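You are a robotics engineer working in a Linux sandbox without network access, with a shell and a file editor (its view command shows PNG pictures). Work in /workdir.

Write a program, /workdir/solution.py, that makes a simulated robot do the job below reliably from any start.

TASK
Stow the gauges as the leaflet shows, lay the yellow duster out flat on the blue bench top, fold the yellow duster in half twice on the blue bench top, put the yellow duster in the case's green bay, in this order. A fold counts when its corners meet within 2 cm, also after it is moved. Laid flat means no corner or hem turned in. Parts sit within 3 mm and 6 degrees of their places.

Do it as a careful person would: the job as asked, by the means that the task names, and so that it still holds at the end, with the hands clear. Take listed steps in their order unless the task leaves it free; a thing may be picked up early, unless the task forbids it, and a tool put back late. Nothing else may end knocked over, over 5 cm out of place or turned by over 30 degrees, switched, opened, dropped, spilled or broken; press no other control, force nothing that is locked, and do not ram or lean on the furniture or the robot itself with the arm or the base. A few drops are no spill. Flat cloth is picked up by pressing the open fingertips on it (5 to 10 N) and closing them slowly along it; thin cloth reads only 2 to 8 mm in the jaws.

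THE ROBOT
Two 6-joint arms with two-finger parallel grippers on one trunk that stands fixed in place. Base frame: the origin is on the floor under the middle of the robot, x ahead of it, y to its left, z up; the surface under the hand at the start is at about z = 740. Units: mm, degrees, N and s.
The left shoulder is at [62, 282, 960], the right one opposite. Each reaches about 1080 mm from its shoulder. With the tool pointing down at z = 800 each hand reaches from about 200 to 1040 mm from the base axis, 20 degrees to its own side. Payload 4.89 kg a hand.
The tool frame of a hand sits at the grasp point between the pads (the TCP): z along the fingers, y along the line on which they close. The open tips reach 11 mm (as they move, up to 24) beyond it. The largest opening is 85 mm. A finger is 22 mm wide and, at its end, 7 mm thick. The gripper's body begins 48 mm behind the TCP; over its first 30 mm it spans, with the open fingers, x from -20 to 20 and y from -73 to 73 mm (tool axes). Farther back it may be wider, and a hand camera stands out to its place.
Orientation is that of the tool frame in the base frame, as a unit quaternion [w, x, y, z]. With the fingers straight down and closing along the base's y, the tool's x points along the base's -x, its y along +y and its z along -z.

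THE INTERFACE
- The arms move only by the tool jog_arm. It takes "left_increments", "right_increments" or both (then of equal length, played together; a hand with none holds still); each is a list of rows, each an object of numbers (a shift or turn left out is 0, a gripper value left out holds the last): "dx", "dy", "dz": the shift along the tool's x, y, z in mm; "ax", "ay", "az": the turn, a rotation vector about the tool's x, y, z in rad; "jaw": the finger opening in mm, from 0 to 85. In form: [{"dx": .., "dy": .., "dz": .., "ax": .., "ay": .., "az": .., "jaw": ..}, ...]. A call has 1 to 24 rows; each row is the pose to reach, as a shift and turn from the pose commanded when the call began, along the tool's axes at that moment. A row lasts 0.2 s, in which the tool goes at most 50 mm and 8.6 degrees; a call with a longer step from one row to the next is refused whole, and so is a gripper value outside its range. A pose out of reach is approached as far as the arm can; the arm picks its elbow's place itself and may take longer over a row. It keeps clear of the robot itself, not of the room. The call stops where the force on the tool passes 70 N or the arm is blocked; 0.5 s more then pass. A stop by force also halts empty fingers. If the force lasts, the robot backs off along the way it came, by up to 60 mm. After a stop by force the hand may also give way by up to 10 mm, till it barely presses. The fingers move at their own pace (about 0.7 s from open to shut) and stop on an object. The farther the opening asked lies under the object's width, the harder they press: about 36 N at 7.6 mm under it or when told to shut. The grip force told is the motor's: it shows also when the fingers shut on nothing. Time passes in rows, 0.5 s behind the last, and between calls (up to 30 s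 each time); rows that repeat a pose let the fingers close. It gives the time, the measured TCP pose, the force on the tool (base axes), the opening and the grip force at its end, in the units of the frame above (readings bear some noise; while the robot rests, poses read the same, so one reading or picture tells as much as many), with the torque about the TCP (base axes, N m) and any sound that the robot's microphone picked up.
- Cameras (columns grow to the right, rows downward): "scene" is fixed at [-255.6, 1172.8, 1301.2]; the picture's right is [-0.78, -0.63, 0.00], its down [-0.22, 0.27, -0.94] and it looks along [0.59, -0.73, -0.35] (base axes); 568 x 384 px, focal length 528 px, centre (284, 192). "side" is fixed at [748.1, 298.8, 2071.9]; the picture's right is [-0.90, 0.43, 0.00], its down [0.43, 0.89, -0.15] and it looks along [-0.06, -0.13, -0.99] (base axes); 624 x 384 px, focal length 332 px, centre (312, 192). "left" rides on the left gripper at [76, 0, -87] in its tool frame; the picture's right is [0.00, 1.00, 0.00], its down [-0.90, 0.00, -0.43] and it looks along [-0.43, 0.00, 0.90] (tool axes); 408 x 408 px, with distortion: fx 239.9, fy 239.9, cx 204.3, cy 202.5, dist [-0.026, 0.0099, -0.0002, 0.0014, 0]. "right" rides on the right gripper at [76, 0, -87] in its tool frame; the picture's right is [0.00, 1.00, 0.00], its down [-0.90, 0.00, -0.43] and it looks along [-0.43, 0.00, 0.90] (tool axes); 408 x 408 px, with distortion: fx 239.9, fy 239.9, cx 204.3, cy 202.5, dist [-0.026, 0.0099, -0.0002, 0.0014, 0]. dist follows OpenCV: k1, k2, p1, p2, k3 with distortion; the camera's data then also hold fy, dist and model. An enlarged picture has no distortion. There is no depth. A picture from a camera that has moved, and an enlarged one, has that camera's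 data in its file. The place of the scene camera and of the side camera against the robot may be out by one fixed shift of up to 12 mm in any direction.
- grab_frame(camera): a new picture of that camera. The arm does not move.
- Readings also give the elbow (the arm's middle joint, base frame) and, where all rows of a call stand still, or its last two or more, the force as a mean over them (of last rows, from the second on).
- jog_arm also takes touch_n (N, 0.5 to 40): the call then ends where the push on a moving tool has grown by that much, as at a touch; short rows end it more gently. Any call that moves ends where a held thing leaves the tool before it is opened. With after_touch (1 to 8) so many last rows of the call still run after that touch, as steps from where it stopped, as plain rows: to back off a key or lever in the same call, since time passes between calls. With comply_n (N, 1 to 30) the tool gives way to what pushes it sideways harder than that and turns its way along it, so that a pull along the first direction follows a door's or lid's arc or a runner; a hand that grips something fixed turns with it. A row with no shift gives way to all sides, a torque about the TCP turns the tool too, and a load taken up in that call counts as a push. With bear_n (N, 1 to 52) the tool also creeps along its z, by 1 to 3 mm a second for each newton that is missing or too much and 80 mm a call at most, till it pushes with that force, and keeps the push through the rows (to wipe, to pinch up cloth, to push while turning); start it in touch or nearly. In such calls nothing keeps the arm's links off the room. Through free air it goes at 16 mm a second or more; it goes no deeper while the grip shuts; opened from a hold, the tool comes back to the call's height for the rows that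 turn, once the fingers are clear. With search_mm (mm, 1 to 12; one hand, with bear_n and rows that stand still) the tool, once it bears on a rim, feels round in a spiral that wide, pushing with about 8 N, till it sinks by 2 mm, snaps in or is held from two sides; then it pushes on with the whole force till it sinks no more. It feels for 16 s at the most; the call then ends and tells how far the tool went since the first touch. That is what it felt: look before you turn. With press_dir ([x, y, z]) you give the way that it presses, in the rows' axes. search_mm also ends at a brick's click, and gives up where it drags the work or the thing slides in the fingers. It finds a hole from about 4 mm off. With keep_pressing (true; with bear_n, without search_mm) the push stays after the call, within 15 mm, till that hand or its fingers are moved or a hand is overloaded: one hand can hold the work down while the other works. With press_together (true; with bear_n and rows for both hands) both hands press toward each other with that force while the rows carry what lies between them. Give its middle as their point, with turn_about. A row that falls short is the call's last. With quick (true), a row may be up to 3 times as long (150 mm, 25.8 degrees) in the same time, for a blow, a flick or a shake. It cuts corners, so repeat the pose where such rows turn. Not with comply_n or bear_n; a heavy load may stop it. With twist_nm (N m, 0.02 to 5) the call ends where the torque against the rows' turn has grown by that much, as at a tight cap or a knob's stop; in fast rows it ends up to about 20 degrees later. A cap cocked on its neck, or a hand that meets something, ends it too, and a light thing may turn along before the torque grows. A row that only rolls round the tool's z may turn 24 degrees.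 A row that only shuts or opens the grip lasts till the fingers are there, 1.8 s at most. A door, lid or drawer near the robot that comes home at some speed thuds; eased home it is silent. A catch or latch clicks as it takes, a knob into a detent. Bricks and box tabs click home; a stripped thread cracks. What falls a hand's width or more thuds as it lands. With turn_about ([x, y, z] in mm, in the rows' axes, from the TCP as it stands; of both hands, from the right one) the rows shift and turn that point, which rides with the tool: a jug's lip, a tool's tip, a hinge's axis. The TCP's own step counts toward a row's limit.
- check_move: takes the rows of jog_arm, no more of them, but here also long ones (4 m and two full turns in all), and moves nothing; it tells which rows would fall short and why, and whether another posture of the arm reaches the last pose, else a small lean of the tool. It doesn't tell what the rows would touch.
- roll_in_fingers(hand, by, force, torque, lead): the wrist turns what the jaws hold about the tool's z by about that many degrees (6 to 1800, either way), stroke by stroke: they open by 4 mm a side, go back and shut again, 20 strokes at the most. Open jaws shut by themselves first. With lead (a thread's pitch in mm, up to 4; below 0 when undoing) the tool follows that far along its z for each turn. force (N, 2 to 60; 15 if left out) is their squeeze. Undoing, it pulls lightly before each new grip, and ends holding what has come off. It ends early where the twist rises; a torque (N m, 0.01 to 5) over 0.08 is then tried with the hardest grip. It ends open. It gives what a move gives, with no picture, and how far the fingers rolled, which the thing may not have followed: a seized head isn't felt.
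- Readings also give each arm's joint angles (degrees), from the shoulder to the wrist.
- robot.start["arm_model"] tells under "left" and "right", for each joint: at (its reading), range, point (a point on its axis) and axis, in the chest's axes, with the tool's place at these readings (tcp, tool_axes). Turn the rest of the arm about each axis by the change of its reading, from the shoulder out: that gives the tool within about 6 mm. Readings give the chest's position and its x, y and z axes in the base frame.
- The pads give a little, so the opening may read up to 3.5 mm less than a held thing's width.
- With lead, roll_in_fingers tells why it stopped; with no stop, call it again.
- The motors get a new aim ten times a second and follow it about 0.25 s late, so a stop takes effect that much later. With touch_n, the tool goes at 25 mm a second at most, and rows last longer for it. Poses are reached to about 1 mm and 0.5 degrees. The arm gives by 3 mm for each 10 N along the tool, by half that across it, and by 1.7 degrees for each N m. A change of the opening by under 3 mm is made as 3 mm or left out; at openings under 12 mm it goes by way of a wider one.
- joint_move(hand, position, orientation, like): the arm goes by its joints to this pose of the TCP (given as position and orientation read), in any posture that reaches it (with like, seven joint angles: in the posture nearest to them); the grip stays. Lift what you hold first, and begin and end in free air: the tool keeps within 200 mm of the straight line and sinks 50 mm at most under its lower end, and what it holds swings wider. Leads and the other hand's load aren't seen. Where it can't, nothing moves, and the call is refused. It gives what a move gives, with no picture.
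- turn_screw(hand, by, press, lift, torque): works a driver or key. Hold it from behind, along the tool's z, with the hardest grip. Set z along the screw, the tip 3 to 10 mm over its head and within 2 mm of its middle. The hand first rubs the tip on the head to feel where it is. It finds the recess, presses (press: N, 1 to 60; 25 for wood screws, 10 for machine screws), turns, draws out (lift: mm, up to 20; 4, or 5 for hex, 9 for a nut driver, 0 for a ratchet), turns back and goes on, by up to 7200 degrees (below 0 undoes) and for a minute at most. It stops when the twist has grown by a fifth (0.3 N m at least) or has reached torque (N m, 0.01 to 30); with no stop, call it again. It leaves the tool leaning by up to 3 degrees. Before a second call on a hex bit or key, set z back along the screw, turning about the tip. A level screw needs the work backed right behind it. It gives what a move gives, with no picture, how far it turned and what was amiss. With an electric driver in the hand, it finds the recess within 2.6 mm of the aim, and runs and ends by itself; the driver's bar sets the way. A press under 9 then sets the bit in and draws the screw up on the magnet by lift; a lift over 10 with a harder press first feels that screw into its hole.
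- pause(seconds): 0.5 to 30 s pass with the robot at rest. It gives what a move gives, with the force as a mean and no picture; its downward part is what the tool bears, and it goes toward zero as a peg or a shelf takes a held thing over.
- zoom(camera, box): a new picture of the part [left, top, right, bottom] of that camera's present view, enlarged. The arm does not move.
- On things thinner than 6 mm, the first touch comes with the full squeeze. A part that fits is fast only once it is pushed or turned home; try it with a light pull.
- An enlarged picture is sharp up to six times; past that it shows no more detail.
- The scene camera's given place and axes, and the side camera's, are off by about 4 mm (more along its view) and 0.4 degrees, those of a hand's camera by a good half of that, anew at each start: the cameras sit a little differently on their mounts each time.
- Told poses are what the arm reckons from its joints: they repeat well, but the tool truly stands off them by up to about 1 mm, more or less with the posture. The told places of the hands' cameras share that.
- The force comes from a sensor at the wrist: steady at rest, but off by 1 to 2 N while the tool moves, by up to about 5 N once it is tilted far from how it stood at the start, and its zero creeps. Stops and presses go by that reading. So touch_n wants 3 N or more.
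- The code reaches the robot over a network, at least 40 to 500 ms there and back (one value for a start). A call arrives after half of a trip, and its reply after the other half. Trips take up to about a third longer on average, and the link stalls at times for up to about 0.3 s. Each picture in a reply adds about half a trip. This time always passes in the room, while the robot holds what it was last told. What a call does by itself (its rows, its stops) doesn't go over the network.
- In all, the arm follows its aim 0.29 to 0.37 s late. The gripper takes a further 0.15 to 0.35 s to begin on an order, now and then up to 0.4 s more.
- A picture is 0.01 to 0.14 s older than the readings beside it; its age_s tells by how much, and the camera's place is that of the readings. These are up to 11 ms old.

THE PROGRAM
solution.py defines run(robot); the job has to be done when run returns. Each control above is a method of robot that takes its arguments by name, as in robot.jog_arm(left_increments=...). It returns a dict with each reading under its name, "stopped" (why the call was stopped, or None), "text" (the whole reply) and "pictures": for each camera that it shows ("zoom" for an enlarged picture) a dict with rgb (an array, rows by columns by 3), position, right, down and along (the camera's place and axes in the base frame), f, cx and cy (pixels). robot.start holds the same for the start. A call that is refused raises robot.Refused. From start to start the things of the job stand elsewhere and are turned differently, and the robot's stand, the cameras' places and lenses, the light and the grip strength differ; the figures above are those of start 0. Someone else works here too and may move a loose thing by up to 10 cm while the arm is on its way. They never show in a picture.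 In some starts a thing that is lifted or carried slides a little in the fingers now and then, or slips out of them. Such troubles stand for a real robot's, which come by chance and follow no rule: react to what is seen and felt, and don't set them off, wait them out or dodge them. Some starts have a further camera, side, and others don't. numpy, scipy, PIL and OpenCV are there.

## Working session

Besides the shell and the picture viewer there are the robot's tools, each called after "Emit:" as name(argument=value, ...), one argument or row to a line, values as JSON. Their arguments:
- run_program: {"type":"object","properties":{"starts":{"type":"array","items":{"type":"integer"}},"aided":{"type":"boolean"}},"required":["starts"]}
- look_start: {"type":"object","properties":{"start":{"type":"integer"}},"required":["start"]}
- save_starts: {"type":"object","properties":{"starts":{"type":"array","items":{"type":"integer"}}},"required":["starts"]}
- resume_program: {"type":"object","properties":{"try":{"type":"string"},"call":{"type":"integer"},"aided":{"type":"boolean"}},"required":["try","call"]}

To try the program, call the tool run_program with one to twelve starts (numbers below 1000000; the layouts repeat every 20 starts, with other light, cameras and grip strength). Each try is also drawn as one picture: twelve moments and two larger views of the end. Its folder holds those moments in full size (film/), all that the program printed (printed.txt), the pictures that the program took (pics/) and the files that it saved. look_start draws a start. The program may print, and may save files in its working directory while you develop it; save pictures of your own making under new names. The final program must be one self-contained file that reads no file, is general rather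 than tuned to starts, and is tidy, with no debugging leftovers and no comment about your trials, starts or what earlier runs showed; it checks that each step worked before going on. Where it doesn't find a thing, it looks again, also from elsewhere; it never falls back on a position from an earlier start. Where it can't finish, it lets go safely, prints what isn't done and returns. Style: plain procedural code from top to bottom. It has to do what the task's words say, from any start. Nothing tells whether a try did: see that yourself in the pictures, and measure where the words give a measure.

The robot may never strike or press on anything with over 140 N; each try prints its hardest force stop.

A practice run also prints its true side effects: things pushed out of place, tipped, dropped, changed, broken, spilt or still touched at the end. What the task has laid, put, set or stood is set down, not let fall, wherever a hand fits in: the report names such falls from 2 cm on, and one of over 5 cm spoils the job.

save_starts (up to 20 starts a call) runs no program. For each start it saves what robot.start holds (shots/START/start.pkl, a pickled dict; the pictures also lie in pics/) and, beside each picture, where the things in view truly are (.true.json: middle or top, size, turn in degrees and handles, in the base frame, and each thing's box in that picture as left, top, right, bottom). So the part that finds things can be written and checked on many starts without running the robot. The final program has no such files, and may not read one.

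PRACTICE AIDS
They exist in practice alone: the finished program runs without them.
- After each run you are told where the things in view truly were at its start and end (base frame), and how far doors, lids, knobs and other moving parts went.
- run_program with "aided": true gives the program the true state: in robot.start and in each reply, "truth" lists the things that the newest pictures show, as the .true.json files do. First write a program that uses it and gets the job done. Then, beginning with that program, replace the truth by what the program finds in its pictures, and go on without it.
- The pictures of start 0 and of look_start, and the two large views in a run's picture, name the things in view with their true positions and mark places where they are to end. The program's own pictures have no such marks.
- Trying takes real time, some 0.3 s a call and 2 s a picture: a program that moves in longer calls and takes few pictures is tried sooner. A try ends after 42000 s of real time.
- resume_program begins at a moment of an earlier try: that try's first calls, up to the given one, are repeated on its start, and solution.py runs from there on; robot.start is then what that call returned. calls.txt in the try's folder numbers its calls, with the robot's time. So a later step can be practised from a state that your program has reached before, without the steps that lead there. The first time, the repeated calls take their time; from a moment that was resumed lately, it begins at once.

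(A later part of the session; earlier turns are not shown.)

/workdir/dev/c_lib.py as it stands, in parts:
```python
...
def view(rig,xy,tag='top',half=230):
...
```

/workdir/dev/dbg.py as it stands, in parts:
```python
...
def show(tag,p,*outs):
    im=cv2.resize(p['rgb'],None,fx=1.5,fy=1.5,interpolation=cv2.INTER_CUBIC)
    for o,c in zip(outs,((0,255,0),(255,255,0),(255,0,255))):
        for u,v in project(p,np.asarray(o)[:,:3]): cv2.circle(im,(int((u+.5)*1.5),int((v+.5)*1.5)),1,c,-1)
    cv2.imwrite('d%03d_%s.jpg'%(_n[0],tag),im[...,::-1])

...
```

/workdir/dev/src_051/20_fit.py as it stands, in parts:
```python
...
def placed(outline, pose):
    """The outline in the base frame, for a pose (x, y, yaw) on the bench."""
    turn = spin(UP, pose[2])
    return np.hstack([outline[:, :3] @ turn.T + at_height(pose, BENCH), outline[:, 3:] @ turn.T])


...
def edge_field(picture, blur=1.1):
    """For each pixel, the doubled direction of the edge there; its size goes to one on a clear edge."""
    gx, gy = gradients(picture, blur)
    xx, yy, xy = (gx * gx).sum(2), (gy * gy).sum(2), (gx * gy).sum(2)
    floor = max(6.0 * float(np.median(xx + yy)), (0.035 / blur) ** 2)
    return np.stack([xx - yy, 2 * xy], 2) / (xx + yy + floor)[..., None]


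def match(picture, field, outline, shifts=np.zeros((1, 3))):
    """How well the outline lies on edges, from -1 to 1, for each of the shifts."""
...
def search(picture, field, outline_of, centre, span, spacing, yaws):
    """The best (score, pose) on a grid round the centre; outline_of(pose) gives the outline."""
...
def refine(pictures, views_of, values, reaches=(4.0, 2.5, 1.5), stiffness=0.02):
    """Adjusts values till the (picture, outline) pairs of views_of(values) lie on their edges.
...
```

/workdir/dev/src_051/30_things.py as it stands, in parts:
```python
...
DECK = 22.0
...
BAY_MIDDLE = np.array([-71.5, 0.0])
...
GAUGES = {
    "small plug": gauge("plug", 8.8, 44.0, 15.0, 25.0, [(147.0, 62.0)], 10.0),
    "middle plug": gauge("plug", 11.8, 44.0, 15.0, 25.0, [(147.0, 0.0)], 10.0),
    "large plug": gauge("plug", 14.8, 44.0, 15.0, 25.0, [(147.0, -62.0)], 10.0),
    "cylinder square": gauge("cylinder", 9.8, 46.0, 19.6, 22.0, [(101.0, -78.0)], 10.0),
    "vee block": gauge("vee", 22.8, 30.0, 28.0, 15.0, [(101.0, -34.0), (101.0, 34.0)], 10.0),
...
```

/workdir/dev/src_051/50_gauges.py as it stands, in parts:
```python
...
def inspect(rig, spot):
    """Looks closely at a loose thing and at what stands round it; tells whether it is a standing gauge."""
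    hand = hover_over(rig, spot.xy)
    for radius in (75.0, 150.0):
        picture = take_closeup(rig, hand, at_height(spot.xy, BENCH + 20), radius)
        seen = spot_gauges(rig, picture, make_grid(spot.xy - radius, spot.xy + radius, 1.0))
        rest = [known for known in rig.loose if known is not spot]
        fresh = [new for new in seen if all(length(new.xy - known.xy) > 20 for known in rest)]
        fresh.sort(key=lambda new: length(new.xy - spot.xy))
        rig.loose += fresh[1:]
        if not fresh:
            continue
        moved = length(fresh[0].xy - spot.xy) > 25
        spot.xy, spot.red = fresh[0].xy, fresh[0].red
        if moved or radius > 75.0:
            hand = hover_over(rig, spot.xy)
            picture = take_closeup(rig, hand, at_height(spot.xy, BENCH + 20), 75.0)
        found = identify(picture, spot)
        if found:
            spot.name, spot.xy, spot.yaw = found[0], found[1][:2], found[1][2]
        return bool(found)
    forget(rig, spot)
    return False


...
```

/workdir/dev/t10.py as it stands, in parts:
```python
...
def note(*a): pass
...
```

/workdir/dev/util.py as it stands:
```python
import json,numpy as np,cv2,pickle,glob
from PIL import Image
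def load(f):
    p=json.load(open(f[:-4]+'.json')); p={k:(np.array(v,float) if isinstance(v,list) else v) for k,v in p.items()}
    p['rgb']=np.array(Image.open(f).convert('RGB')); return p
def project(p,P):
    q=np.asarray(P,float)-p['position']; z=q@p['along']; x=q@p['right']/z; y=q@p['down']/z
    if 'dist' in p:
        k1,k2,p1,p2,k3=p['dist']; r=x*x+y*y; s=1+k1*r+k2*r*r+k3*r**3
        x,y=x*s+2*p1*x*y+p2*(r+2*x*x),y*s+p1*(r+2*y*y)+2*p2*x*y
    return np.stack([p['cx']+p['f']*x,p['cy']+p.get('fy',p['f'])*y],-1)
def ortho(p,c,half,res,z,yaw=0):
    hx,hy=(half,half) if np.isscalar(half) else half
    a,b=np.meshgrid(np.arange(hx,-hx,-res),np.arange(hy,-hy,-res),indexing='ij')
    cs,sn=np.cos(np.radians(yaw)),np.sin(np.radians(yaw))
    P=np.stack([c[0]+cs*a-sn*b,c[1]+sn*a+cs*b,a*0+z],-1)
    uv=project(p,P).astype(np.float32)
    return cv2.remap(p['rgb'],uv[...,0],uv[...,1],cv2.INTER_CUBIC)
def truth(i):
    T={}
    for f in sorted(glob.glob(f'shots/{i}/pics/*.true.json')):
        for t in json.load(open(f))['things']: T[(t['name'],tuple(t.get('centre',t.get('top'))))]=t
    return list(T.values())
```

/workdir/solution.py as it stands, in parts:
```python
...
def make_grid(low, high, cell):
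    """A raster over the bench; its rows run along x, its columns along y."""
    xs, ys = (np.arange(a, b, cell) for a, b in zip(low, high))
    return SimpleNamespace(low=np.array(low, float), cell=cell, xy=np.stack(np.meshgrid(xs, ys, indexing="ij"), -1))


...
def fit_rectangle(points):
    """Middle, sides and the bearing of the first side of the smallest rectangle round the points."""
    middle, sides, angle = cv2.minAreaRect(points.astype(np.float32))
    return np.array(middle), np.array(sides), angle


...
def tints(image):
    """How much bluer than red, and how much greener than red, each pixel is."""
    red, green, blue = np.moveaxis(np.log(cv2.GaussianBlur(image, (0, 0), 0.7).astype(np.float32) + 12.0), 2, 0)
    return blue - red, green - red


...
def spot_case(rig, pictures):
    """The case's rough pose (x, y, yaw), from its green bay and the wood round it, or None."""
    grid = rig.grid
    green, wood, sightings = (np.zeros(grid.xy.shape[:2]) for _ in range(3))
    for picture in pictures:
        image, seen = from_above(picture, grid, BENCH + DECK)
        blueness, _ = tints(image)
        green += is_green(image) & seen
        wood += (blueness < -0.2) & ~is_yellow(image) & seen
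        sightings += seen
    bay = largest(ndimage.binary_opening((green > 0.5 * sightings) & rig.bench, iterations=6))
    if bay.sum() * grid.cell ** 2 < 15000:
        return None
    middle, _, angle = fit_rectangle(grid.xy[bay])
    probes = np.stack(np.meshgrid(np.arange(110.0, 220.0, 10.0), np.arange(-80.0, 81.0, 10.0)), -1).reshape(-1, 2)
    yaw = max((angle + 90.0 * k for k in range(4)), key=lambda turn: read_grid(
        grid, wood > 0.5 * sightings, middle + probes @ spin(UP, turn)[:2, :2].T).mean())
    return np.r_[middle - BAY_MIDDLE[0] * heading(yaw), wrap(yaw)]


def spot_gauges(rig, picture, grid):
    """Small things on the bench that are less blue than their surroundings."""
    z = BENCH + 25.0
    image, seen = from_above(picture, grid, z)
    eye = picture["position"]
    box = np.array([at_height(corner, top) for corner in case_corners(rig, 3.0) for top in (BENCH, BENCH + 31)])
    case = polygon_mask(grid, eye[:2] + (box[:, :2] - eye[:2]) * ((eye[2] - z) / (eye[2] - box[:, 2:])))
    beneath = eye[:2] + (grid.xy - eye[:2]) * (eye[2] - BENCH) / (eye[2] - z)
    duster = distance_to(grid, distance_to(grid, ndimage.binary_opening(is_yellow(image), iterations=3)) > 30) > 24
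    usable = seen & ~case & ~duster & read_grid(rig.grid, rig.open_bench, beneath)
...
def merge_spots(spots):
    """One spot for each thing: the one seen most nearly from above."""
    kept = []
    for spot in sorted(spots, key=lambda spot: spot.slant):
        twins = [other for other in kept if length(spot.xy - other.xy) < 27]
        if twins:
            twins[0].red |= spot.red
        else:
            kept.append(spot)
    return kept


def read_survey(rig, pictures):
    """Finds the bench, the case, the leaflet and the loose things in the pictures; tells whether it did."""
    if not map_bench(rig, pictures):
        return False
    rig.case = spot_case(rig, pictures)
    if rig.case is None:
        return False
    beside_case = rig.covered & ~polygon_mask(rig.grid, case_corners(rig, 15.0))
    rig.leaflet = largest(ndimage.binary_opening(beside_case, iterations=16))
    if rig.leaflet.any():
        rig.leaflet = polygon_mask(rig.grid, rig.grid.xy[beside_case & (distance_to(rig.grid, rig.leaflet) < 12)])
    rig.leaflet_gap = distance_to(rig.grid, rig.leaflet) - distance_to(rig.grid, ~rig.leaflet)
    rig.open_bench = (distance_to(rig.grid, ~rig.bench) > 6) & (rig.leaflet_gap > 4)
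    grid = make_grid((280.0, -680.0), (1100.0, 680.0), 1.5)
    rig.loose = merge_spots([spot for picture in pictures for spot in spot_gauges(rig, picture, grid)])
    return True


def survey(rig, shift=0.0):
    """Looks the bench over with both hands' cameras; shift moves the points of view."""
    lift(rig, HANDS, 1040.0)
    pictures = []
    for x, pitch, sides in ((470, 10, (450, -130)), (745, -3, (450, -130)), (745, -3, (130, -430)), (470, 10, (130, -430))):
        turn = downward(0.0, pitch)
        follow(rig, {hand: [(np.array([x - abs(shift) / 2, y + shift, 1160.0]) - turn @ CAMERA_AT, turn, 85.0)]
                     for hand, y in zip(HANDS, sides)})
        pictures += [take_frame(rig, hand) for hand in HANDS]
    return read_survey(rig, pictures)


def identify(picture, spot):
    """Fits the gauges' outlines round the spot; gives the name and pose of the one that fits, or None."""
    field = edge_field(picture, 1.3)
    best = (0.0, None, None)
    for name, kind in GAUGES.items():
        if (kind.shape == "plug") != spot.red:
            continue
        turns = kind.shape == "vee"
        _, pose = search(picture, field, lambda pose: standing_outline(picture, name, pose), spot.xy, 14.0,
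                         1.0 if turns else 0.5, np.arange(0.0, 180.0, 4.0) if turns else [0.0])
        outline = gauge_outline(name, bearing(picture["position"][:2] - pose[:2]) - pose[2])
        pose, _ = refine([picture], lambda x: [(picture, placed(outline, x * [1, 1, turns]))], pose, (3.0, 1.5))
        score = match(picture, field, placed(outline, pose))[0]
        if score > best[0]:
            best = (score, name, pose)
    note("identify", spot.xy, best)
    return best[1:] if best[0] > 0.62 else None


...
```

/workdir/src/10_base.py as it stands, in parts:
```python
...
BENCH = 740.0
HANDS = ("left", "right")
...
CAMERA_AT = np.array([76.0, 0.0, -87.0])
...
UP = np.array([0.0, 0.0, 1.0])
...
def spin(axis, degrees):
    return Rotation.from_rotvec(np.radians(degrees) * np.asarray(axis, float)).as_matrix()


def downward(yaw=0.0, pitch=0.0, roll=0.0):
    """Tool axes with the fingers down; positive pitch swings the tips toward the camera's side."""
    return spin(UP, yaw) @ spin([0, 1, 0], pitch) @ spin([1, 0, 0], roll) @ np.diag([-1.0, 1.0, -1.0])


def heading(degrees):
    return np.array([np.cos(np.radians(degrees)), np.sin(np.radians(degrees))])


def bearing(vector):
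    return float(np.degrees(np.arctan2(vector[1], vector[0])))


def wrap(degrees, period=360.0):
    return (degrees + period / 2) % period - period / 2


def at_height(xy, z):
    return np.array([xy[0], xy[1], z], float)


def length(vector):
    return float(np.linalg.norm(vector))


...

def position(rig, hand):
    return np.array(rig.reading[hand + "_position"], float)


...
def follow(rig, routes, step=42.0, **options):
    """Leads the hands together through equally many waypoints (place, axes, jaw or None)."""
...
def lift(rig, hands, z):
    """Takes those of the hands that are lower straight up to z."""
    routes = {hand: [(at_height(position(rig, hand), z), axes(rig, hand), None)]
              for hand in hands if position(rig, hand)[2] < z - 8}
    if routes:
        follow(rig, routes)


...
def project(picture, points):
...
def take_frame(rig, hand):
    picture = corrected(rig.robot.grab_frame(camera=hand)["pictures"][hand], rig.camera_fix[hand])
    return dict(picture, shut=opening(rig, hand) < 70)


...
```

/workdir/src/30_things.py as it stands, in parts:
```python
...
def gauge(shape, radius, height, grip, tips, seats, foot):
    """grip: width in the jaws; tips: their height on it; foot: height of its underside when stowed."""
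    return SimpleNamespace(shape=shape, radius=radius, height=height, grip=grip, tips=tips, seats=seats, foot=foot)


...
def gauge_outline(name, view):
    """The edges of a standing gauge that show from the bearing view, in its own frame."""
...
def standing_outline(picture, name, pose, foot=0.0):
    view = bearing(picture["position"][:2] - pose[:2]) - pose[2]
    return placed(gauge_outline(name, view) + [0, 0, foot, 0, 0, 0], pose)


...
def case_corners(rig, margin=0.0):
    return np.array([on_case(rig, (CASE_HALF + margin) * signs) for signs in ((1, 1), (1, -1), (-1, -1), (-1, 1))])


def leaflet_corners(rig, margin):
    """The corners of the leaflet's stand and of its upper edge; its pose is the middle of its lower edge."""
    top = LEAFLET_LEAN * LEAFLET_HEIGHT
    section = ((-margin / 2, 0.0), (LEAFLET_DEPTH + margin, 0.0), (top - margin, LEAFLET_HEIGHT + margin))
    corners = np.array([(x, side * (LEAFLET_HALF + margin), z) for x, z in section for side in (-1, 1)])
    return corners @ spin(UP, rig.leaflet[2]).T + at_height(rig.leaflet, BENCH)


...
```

View /workdir/v/a.png

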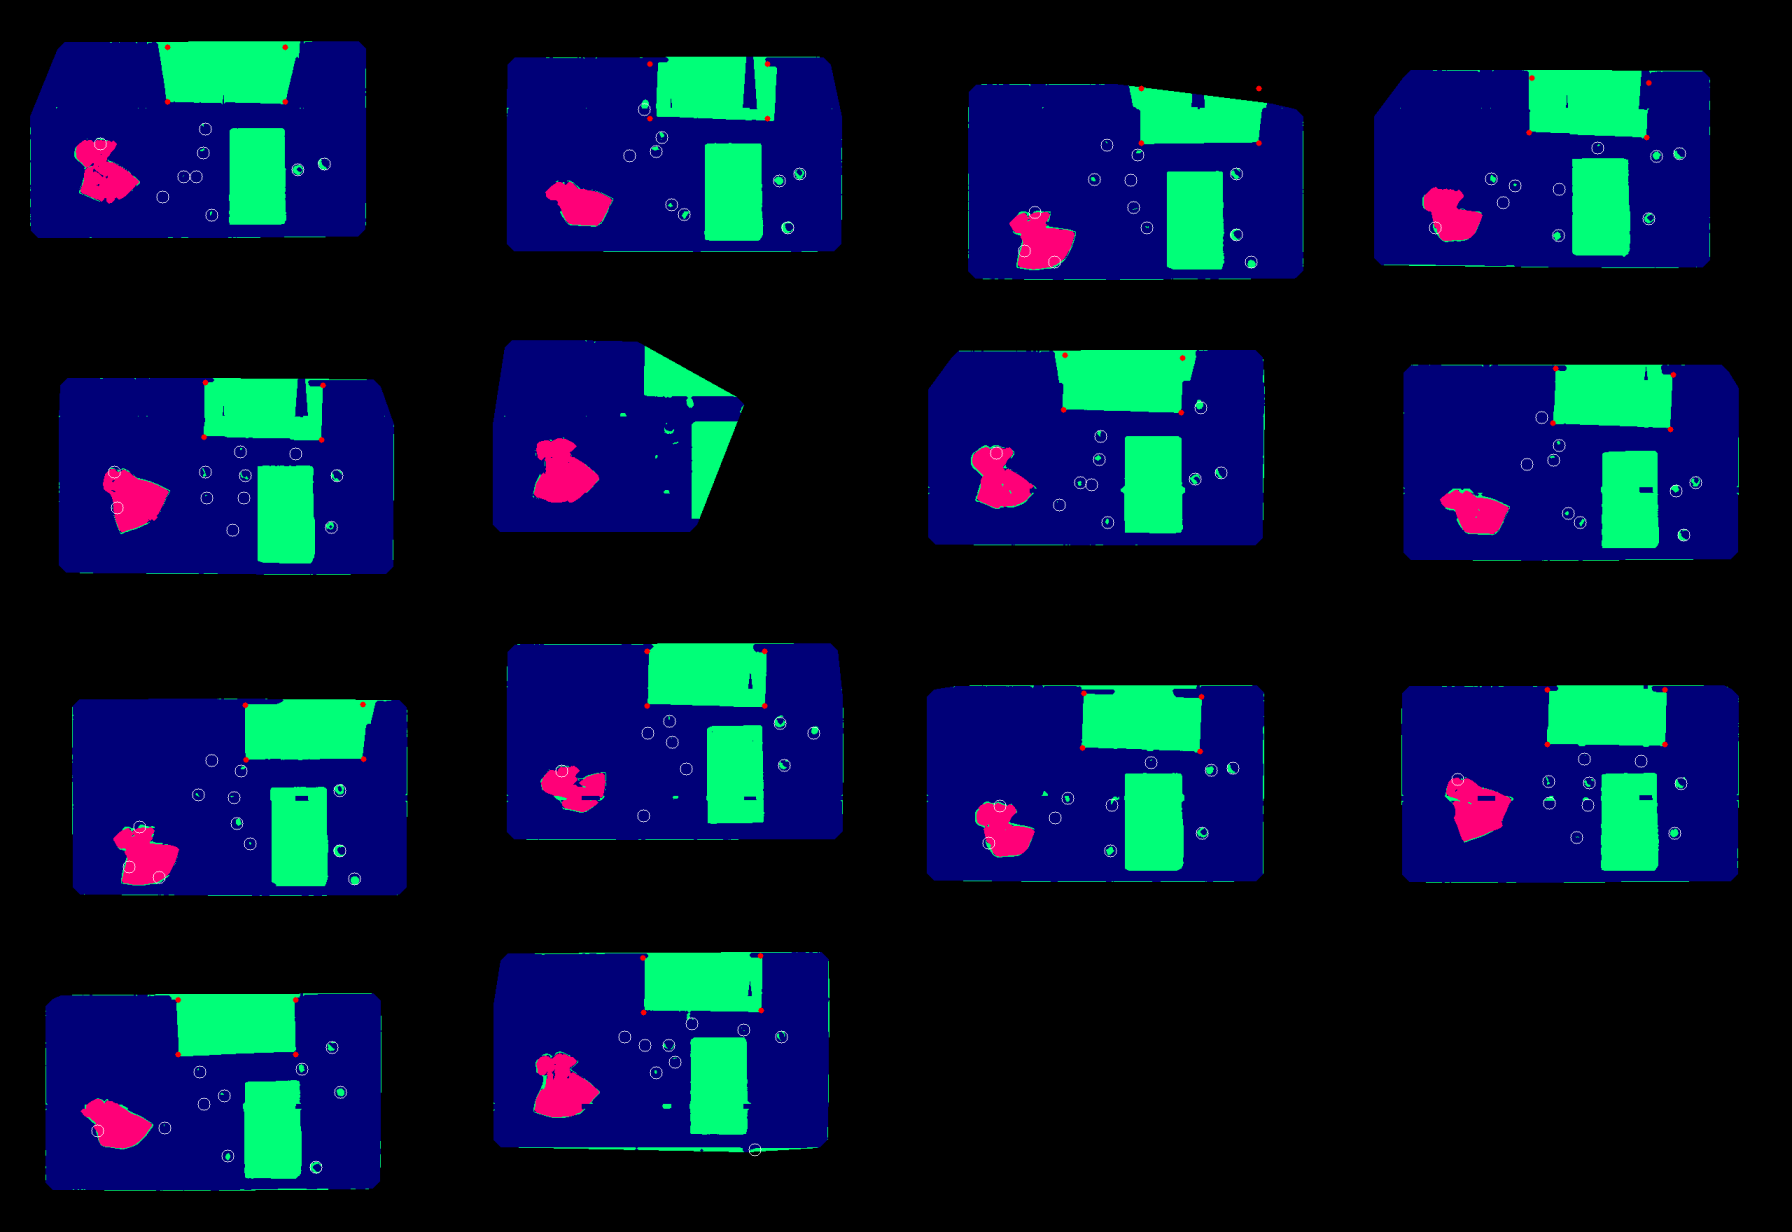

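```bash
cd /workdir && cat > src/40_survey.py <<'E'
# ---------------------------------------------------------------- views from above

def make_grid(low, high, cell):
    """A raster over the bench; its rows run along x, its columns along y."""
    xs, ys = (np.arange(a, b, cell) for a, b in zip(low, high))
    return SimpleNamespace(low=np.array(low, float), cell=cell, xy=np.stack(np.meshgrid(xs, ys, indexing="ij"), -1))


def cell_of(grid, xy):
    return (np.asarray(xy, float) - grid.low) / grid.cell


def read_grid(grid, values, xy):
    cells = np.round(cell_of(grid, xy)).astype(int)
    return values[np.clip(cells[..., 0], 0, values.shape[0] - 1), np.clip(cells[..., 1], 0, values.shape[1] - 1)]


def polygon_mask(grid, corners):
    mask = np.zeros(grid.xy.shape[:2], np.uint8)
    cv2.fillConvexPoly(mask, cv2.convexHull(np.round(cell_of(grid, corners)[:, ::-1]).astype(np.int32)), 1)
    return mask > 0


def distance_to(grid, mask):
    return np.minimum(cv2.distanceTransform((~mask).astype(np.uint8), cv2.DIST_L2, 5), 1e4) * grid.cell


def largest(mask):
    labels, count = ndimage.label(mask)
    return labels == 1 + np.bincount(labels[mask] - 1).argmax() if count else mask


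def near_edge(grid, mask):
    """The mask's point nearest to the robot in each of its columns."""
    return grid.xy[mask.argmax(0), np.arange(mask.shape[1])][mask.any(0)]


def fit_rectangle(points):
    """Middle, sides and the bearing of the first side of the smallest rectangle round the points."""
    middle, sides, angle = cv2.minAreaRect(points.astype(np.float32))
    return np.array(middle), np.array(sides), angle


def from_above(picture, grid, z):
    """The picture laid on the plane at height z, and where that is not hidden by the hand."""
    points = np.dstack([grid.xy, np.full(grid.xy.shape[:2], z)])
    pixels = project(picture, points).astype(np.float32)
    rays = points - picture["position"]
    depth = np.maximum(rays @ picture["along"], 1.0)
    x, y = rays @ picture["right"] / depth, rays @ picture["down"] / depth
    free = y < -0.08 if picture.get("shut") else (y < 0.11) | ((np.abs(x) < 0.28) & (y < 0.6))
    seen = free & (pixels.min(2) > 1) & (pixels.max(2) < picture["rgb"].shape[0] - 2) & (np.hypot(x, y) < 1.3)
    return cv2.remap(picture["rgb"], pixels, None, cv2.INTER_LINEAR), seen


def silhouette(picture, grid, z, corners):
    """Where a solid with these corners shows in the picture laid on the plane at height z."""
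    eye = picture["position"]
    scale = (eye[2] - z) / np.maximum(eye[2] - corners[:, 2:], 10.0)
    return polygon_mask(grid, eye[:2] + (corners[:, :2] - eye[:2]) * scale)


def tints(image):
    """How much bluer than red, and how much greener than red, each pixel is."""
    red, green, blue = np.moveaxis(np.log(cv2.GaussianBlur(image, (0, 0), 0.7).astype(np.float32) + 12.0), 2, 0)
    return blue - red, green - red


def is_yellow(image):
    blueness, greenness = tints(image)
    return (greenness - blueness > 0.55) & (greenness > -0.3) & (blueness < -0.5)


def is_green(image):
    blueness, greenness = tints(image)
    return (greenness > 0.2) & (greenness - blueness > 0.05)


def is_wooden(image):
    return (tints(image)[0] < -0.2) & ~is_yellow(image)


def is_blue(image):
    blueness, greenness = tints(image)
    bluish = (blueness > 0.1) & (blueness - greenness > 0.02) & (greenness > 0.03)
    if not bluish.any():
        return bluish
    return bluish & (blueness > 0.33 * np.median(blueness[bluish])) \
        & (image[..., 2] > 0.3 * np.median(image[..., 2][bluish]))


def vote(views, test):
    """For each cell, the share of the views from above that show it with this colour."""
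    return sum(test(image * seen[..., None]) & seen for image, seen in views) / np.maximum(sum(seen for _, seen in views), 1)


# ---------------------------------------------------------------- finding things

def map_bench(rig, views):
    """Notes where the bench top is, and where the duster and other things cover it; tells whether it shows."""
    grid = rig.grid
    blue, yellow = vote(views, is_blue), vote(views, is_yellow)
    bare = ndimage.binary_opening(blue > 0.4, iterations=10)
    bay = ndimage.binary_opening(vote(views, is_green) > 0.5, iterations=10)
    bare &= largest(bare | (distance_to(grid, bay) < 60))
    if bare.sum() * grid.cell ** 2 < 2e5:
        return False
    rig.front = float(np.percentile(near_edge(grid, bare)[:, 0], 35.0))
    rig.bench = polygon_mask(grid, grid.xy[bare & ~ndimage.binary_erosion(bare)]) & (grid.xy[..., 0] >= rig.front)
    rig.open_bench = distance_to(grid, ~rig.bench) > 6
    rig.duster_area = largest(ndimage.binary_opening((yellow > 0.4) & rig.bench, iterations=3))
    rig.covered = rig.bench & (blue < 0.2) & (yellow == 0) & np.any([seen for _, seen in views], axis=0)
    return True


def spot_case(rig, views):
    """The case's rough pose (x, y, yaw), from its green bay and the wood round it, or None."""
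    grid = rig.grid
    bay = largest(ndimage.binary_opening((vote(views, is_green) > 0.5) & rig.bench, iterations=6))
    if bay.sum() * grid.cell ** 2 < 15000:
        return None
    wood = vote(views, is_wooden) * rig.bench
    middle, _, angle = fit_rectangle(grid.xy[bay])
    probes = np.stack(np.meshgrid(np.arange(110.0, 220.0, 10.0), np.arange(-80.0, 81.0, 10.0)), -1).reshape(-1, 2)
    yaw = max((angle + 90.0 * k for k in range(4)),
              key=lambda turn: read_grid(grid, wood, middle + probes @ spin(UP, turn)[:2, :2].T).mean())
    return np.r_[middle - BAY_MIDDLE[0] * heading(yaw), wrap(yaw)]


def spot_leaflet(rig):
    """The leaflet's pose (x, y, yaw), from the bench that it covers, or None."""
    grid = rig.grid
    covered = ndimage.binary_closing(rig.covered & ~polygon_mask(grid, case_corners(rig, 8.0)), iterations=2)
    edge = near_edge(grid, largest(ndimage.binary_opening(covered, np.ones((16, 16)))))
    if len(edge) < 110:
        return None
    yaw = np.median([bearing(after - before) for before, after in zip(edge, edge[80:])]) - 90.0
    depth = edge @ heading(yaw)
    across = edge[np.abs(depth - np.median(depth)) < 10] @ heading(yaw + 90.0)
    return np.r_[np.median(depth) * heading(yaw) + (across.min() + across.max()) / 2 * heading(yaw + 90.0), yaw]


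def new_spot(xy, red, slant=0.0):
    """A loose thing; misses counts the looks at it that showed no gauge."""
    return SimpleNamespace(xy=np.array(xy[:2]), red=red, name=None, yaw=0.0, misses=0, slant=slant)


def spot_gauges(rig, picture, grid):
    """Small things on the bench that are less blue than their surroundings."""
    z = BENCH + 25.0
    image, seen = from_above(picture, grid, z)
    eye = picture["position"]
    box = np.array([at_height(corner, top) for corner in case_corners(rig, 3.0) for top in (BENCH, BENCH + 31)])
    hidden = silhouette(picture, grid, z, box) | silhouette(picture, grid, z, leaflet_corners(rig, 8.0))
    beneath = eye[:2] + (grid.xy - eye[:2]) * (eye[2] - BENCH) / (eye[2] - z)
    duster = distance_to(grid, distance_to(grid, ndimage.binary_opening(is_yellow(image), iterations=3)) > 30) > 24
    usable = seen & ~hidden & ~duster & read_grid(rig.grid, rig.open_bench, beneath)
    if not usable.any():
        return []
    blueness, greenness = tints(image)
    filled = np.where(usable, blueness, np.median(blueness[usable]))
    usual = cv2.medianBlur(np.clip(filled * 160, 0, 255).astype(np.uint8), int(45 / grid.cell) * 2 + 1) / 160.0
    odd = usable & (blueness < 0.55 * usual - 0.03)
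    odd = ndimage.binary_fill_holes(ndimage.binary_closing(odd, iterations=int(round(3 / grid.cell))))
    labels, count = ndimage.label(ndimage.binary_opening(odd, iterations=int(round(3 / grid.cell))))
    border = distance_to(grid, ~seen) < 3 * grid.cell
    spots = []
    for label in range(1, count + 1):
        blob = labels == label
        area = blob.sum() * grid.cell ** 2
        if 110 < area < 4500 and np.ptp(grid.xy[blob], axis=0).max() < 95 and not (blob & border).any():
            red = blob & (greenness < -0.6)
            is_red = red.sum() * grid.cell ** 2 > 70
            middle = grid.xy[red if is_red else blob].mean(0)
            height = BENCH + (38.0 if is_red else 16.0 if area > 800 else 30.0)
            middle = eye[:2] + (middle - eye[:2]) * (eye[2] - height) / (eye[2] - z)
            spots.append(new_spot(middle, is_red, length(middle - eye[:2]) / (eye[2] - z)))
            spots[-1].misses = int(read_grid(rig.grid, rig.duster_area, middle))
    return spots


def merge_spots(spots):
    """One spot for each thing: the one seen most nearly from above."""
    kept = []
    for spot in sorted(spots, key=lambda spot: spot.slant):
        twins = [known for known in kept if length(spot.xy - known.xy) < 27]
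        if twins:
            twins[0].red |= spot.red
        else:
            kept.append(spot)
    return kept


def read_survey(rig, pictures):
    """Finds the bench, the case, the leaflet and the loose things in the pictures; tells whether it did."""
    if not map_bench(rig, [from_above(picture, rig.grid, BENCH) for picture in pictures]):
        return False
    rig.case = spot_case(rig, [from_above(picture, rig.grid, BENCH + DECK) for picture in pictures])
    if rig.case is None:
        return False
    rig.leaflet = spot_leaflet(rig)
    if rig.leaflet is None:
        return False
    grid = make_grid((280.0, -680.0), (1100.0, 680.0), 1.5)
    rig.loose = merge_spots([spot for picture in pictures for spot in spot_gauges(rig, picture, grid)])
    return True


def survey(rig, shift):
    """Looks the bench over with both hands' cameras; shift moves the points of view."""
    lift(rig, HANDS, 1060.0)
    rows = ((470.0, 10.0), (610.0, 5.0), (745.0, -3.0))
    pictures = []
    for (x, pitch), sides in [(row, (450, -130)) for row in rows] + [(row, (130, -430)) for row in rows[::-1]]:
        turn = downward(0.0, pitch)
        follow(rig, {hand: [(np.array([x - abs(shift) / 2, y + shift, 1160.0]) - turn @ CAMERA_AT, turn, None)]
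                     for hand, y in zip(HANDS, sides)})
        pictures += [take_frame(rig, hand) for hand in HANDS]
    return read_survey(rig, pictures)


def identify(picture, spot):
    """Fits the gauges' outlines round the spot; gives the name and pose of the one that fits, or None."""
    field = edge_field(picture, 1.3)
    best = (0.0, None, None)
    for name, kind in GAUGES.items():
        if (kind.shape == "plug") != spot.red:
            continue
        turns = kind.shape == "vee"
        _, pose = search(picture, field, lambda pose: standing_outline(picture, name, pose), spot.xy, 14.0,
                         1.0 if turns else 0.5, np.arange(0.0, 180.0, 4.0) if turns else [0.0])
        outline = gauge_outline(name, bearing(picture["position"][:2] - pose[:2]) - pose[2])
        pose, _ = refine([picture], lambda x: [(picture, placed(outline, x * [1, 1, turns]))], pose, (3.0, 1.5))
        score = match(picture, field, placed(outline, pose))[0]
        if score > best[0]:
            best = (score, name, pose)
    note("identify", spot.xy, best)
    if best[0] <= 0.62: show("unknown", picture)  # DEBUG
    return best[1:] if best[0] > 0.62 else None


E
python3 dev/t10.py
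```

```text
runs/005_start20/data.pkl True [933.3  -8.7  -0.7] [927.6  -8.6  -2. ] missed [[951.0, -281.0]] false [[785.0, 441.0]] front -4.0
runs/005_start21/data.pkl True [ 877.6 -113.7   -2.1] [ 874.6 -156.6   -2. ] missed [[913.0, 96.0]] false [] front -1.5
runs/005_start22/data.pkl True [ 788.7 -285.1    0.7] [ 784.5 -287.7    1. ] missed [] false [[542.0, 304.0], [403.0, 340.0], [364.0, 233.0]] front -1.5
runs/005_start27/data.pkl True [818.8 -72.4  -2.9] [816.6 -74.6  -2. ] missed [] false [[487.0, 474.0]] front -4.0
runs/005_start29/data.pkl True [ 835.  -140.    -2.1] [ 831.5 -139.3   -1. ] missed [] false [[714.0, 392.0], [587.0, 381.0]] front -1.5
runs/005_start36/data.pkl True [985.  -81.2   0. ] [ 982.5 -112.3   -1. ] missed [[928.0, -263.0]] false [] front -4.0
runs/008_start40 True [932.4  -7.4  -1.4] None missed [] false [[782.0, 441.0]] front 1.0
runs/008_start41 True [ 879.7 -157.5   -2.1] None missed [] false [] front -4.0
runs/008_start42 True [ 789.1 -287.5    0.7] [ 784.5 -287.7    1. ] missed [] false [[546.0, 301.0], [405.0, 339.0], [366.0, 230.0]] front -1.5
runs/008_start43 True [ 979.8 -125.    -1.4] None missed [[652.0, -16.0]] false [[747.0, 395.0]] front -1.5
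runs/008_start47 True [823.8 -76.2  -2.1] [816.6 -74.6  -2. ] missed [[664.0, 265.0]] false [[489.0, 470.0], [620.0, 429.0]] front -1.5
runs/008_start49 True [ 839.8 -137.5   -0.7] None missed [] false [[715.0, 395.0]] front -4.0
runs/008_start51 True [835.8 -48.8   2.1] [830.6 -46.4   2. ] missed [] false [[561.0, 452.0]] front -4.0
runs/008_start56 True [ 988.8 -112.5   -0.7] None missed [[643.0, 22.0]] false [] front -1.5
```

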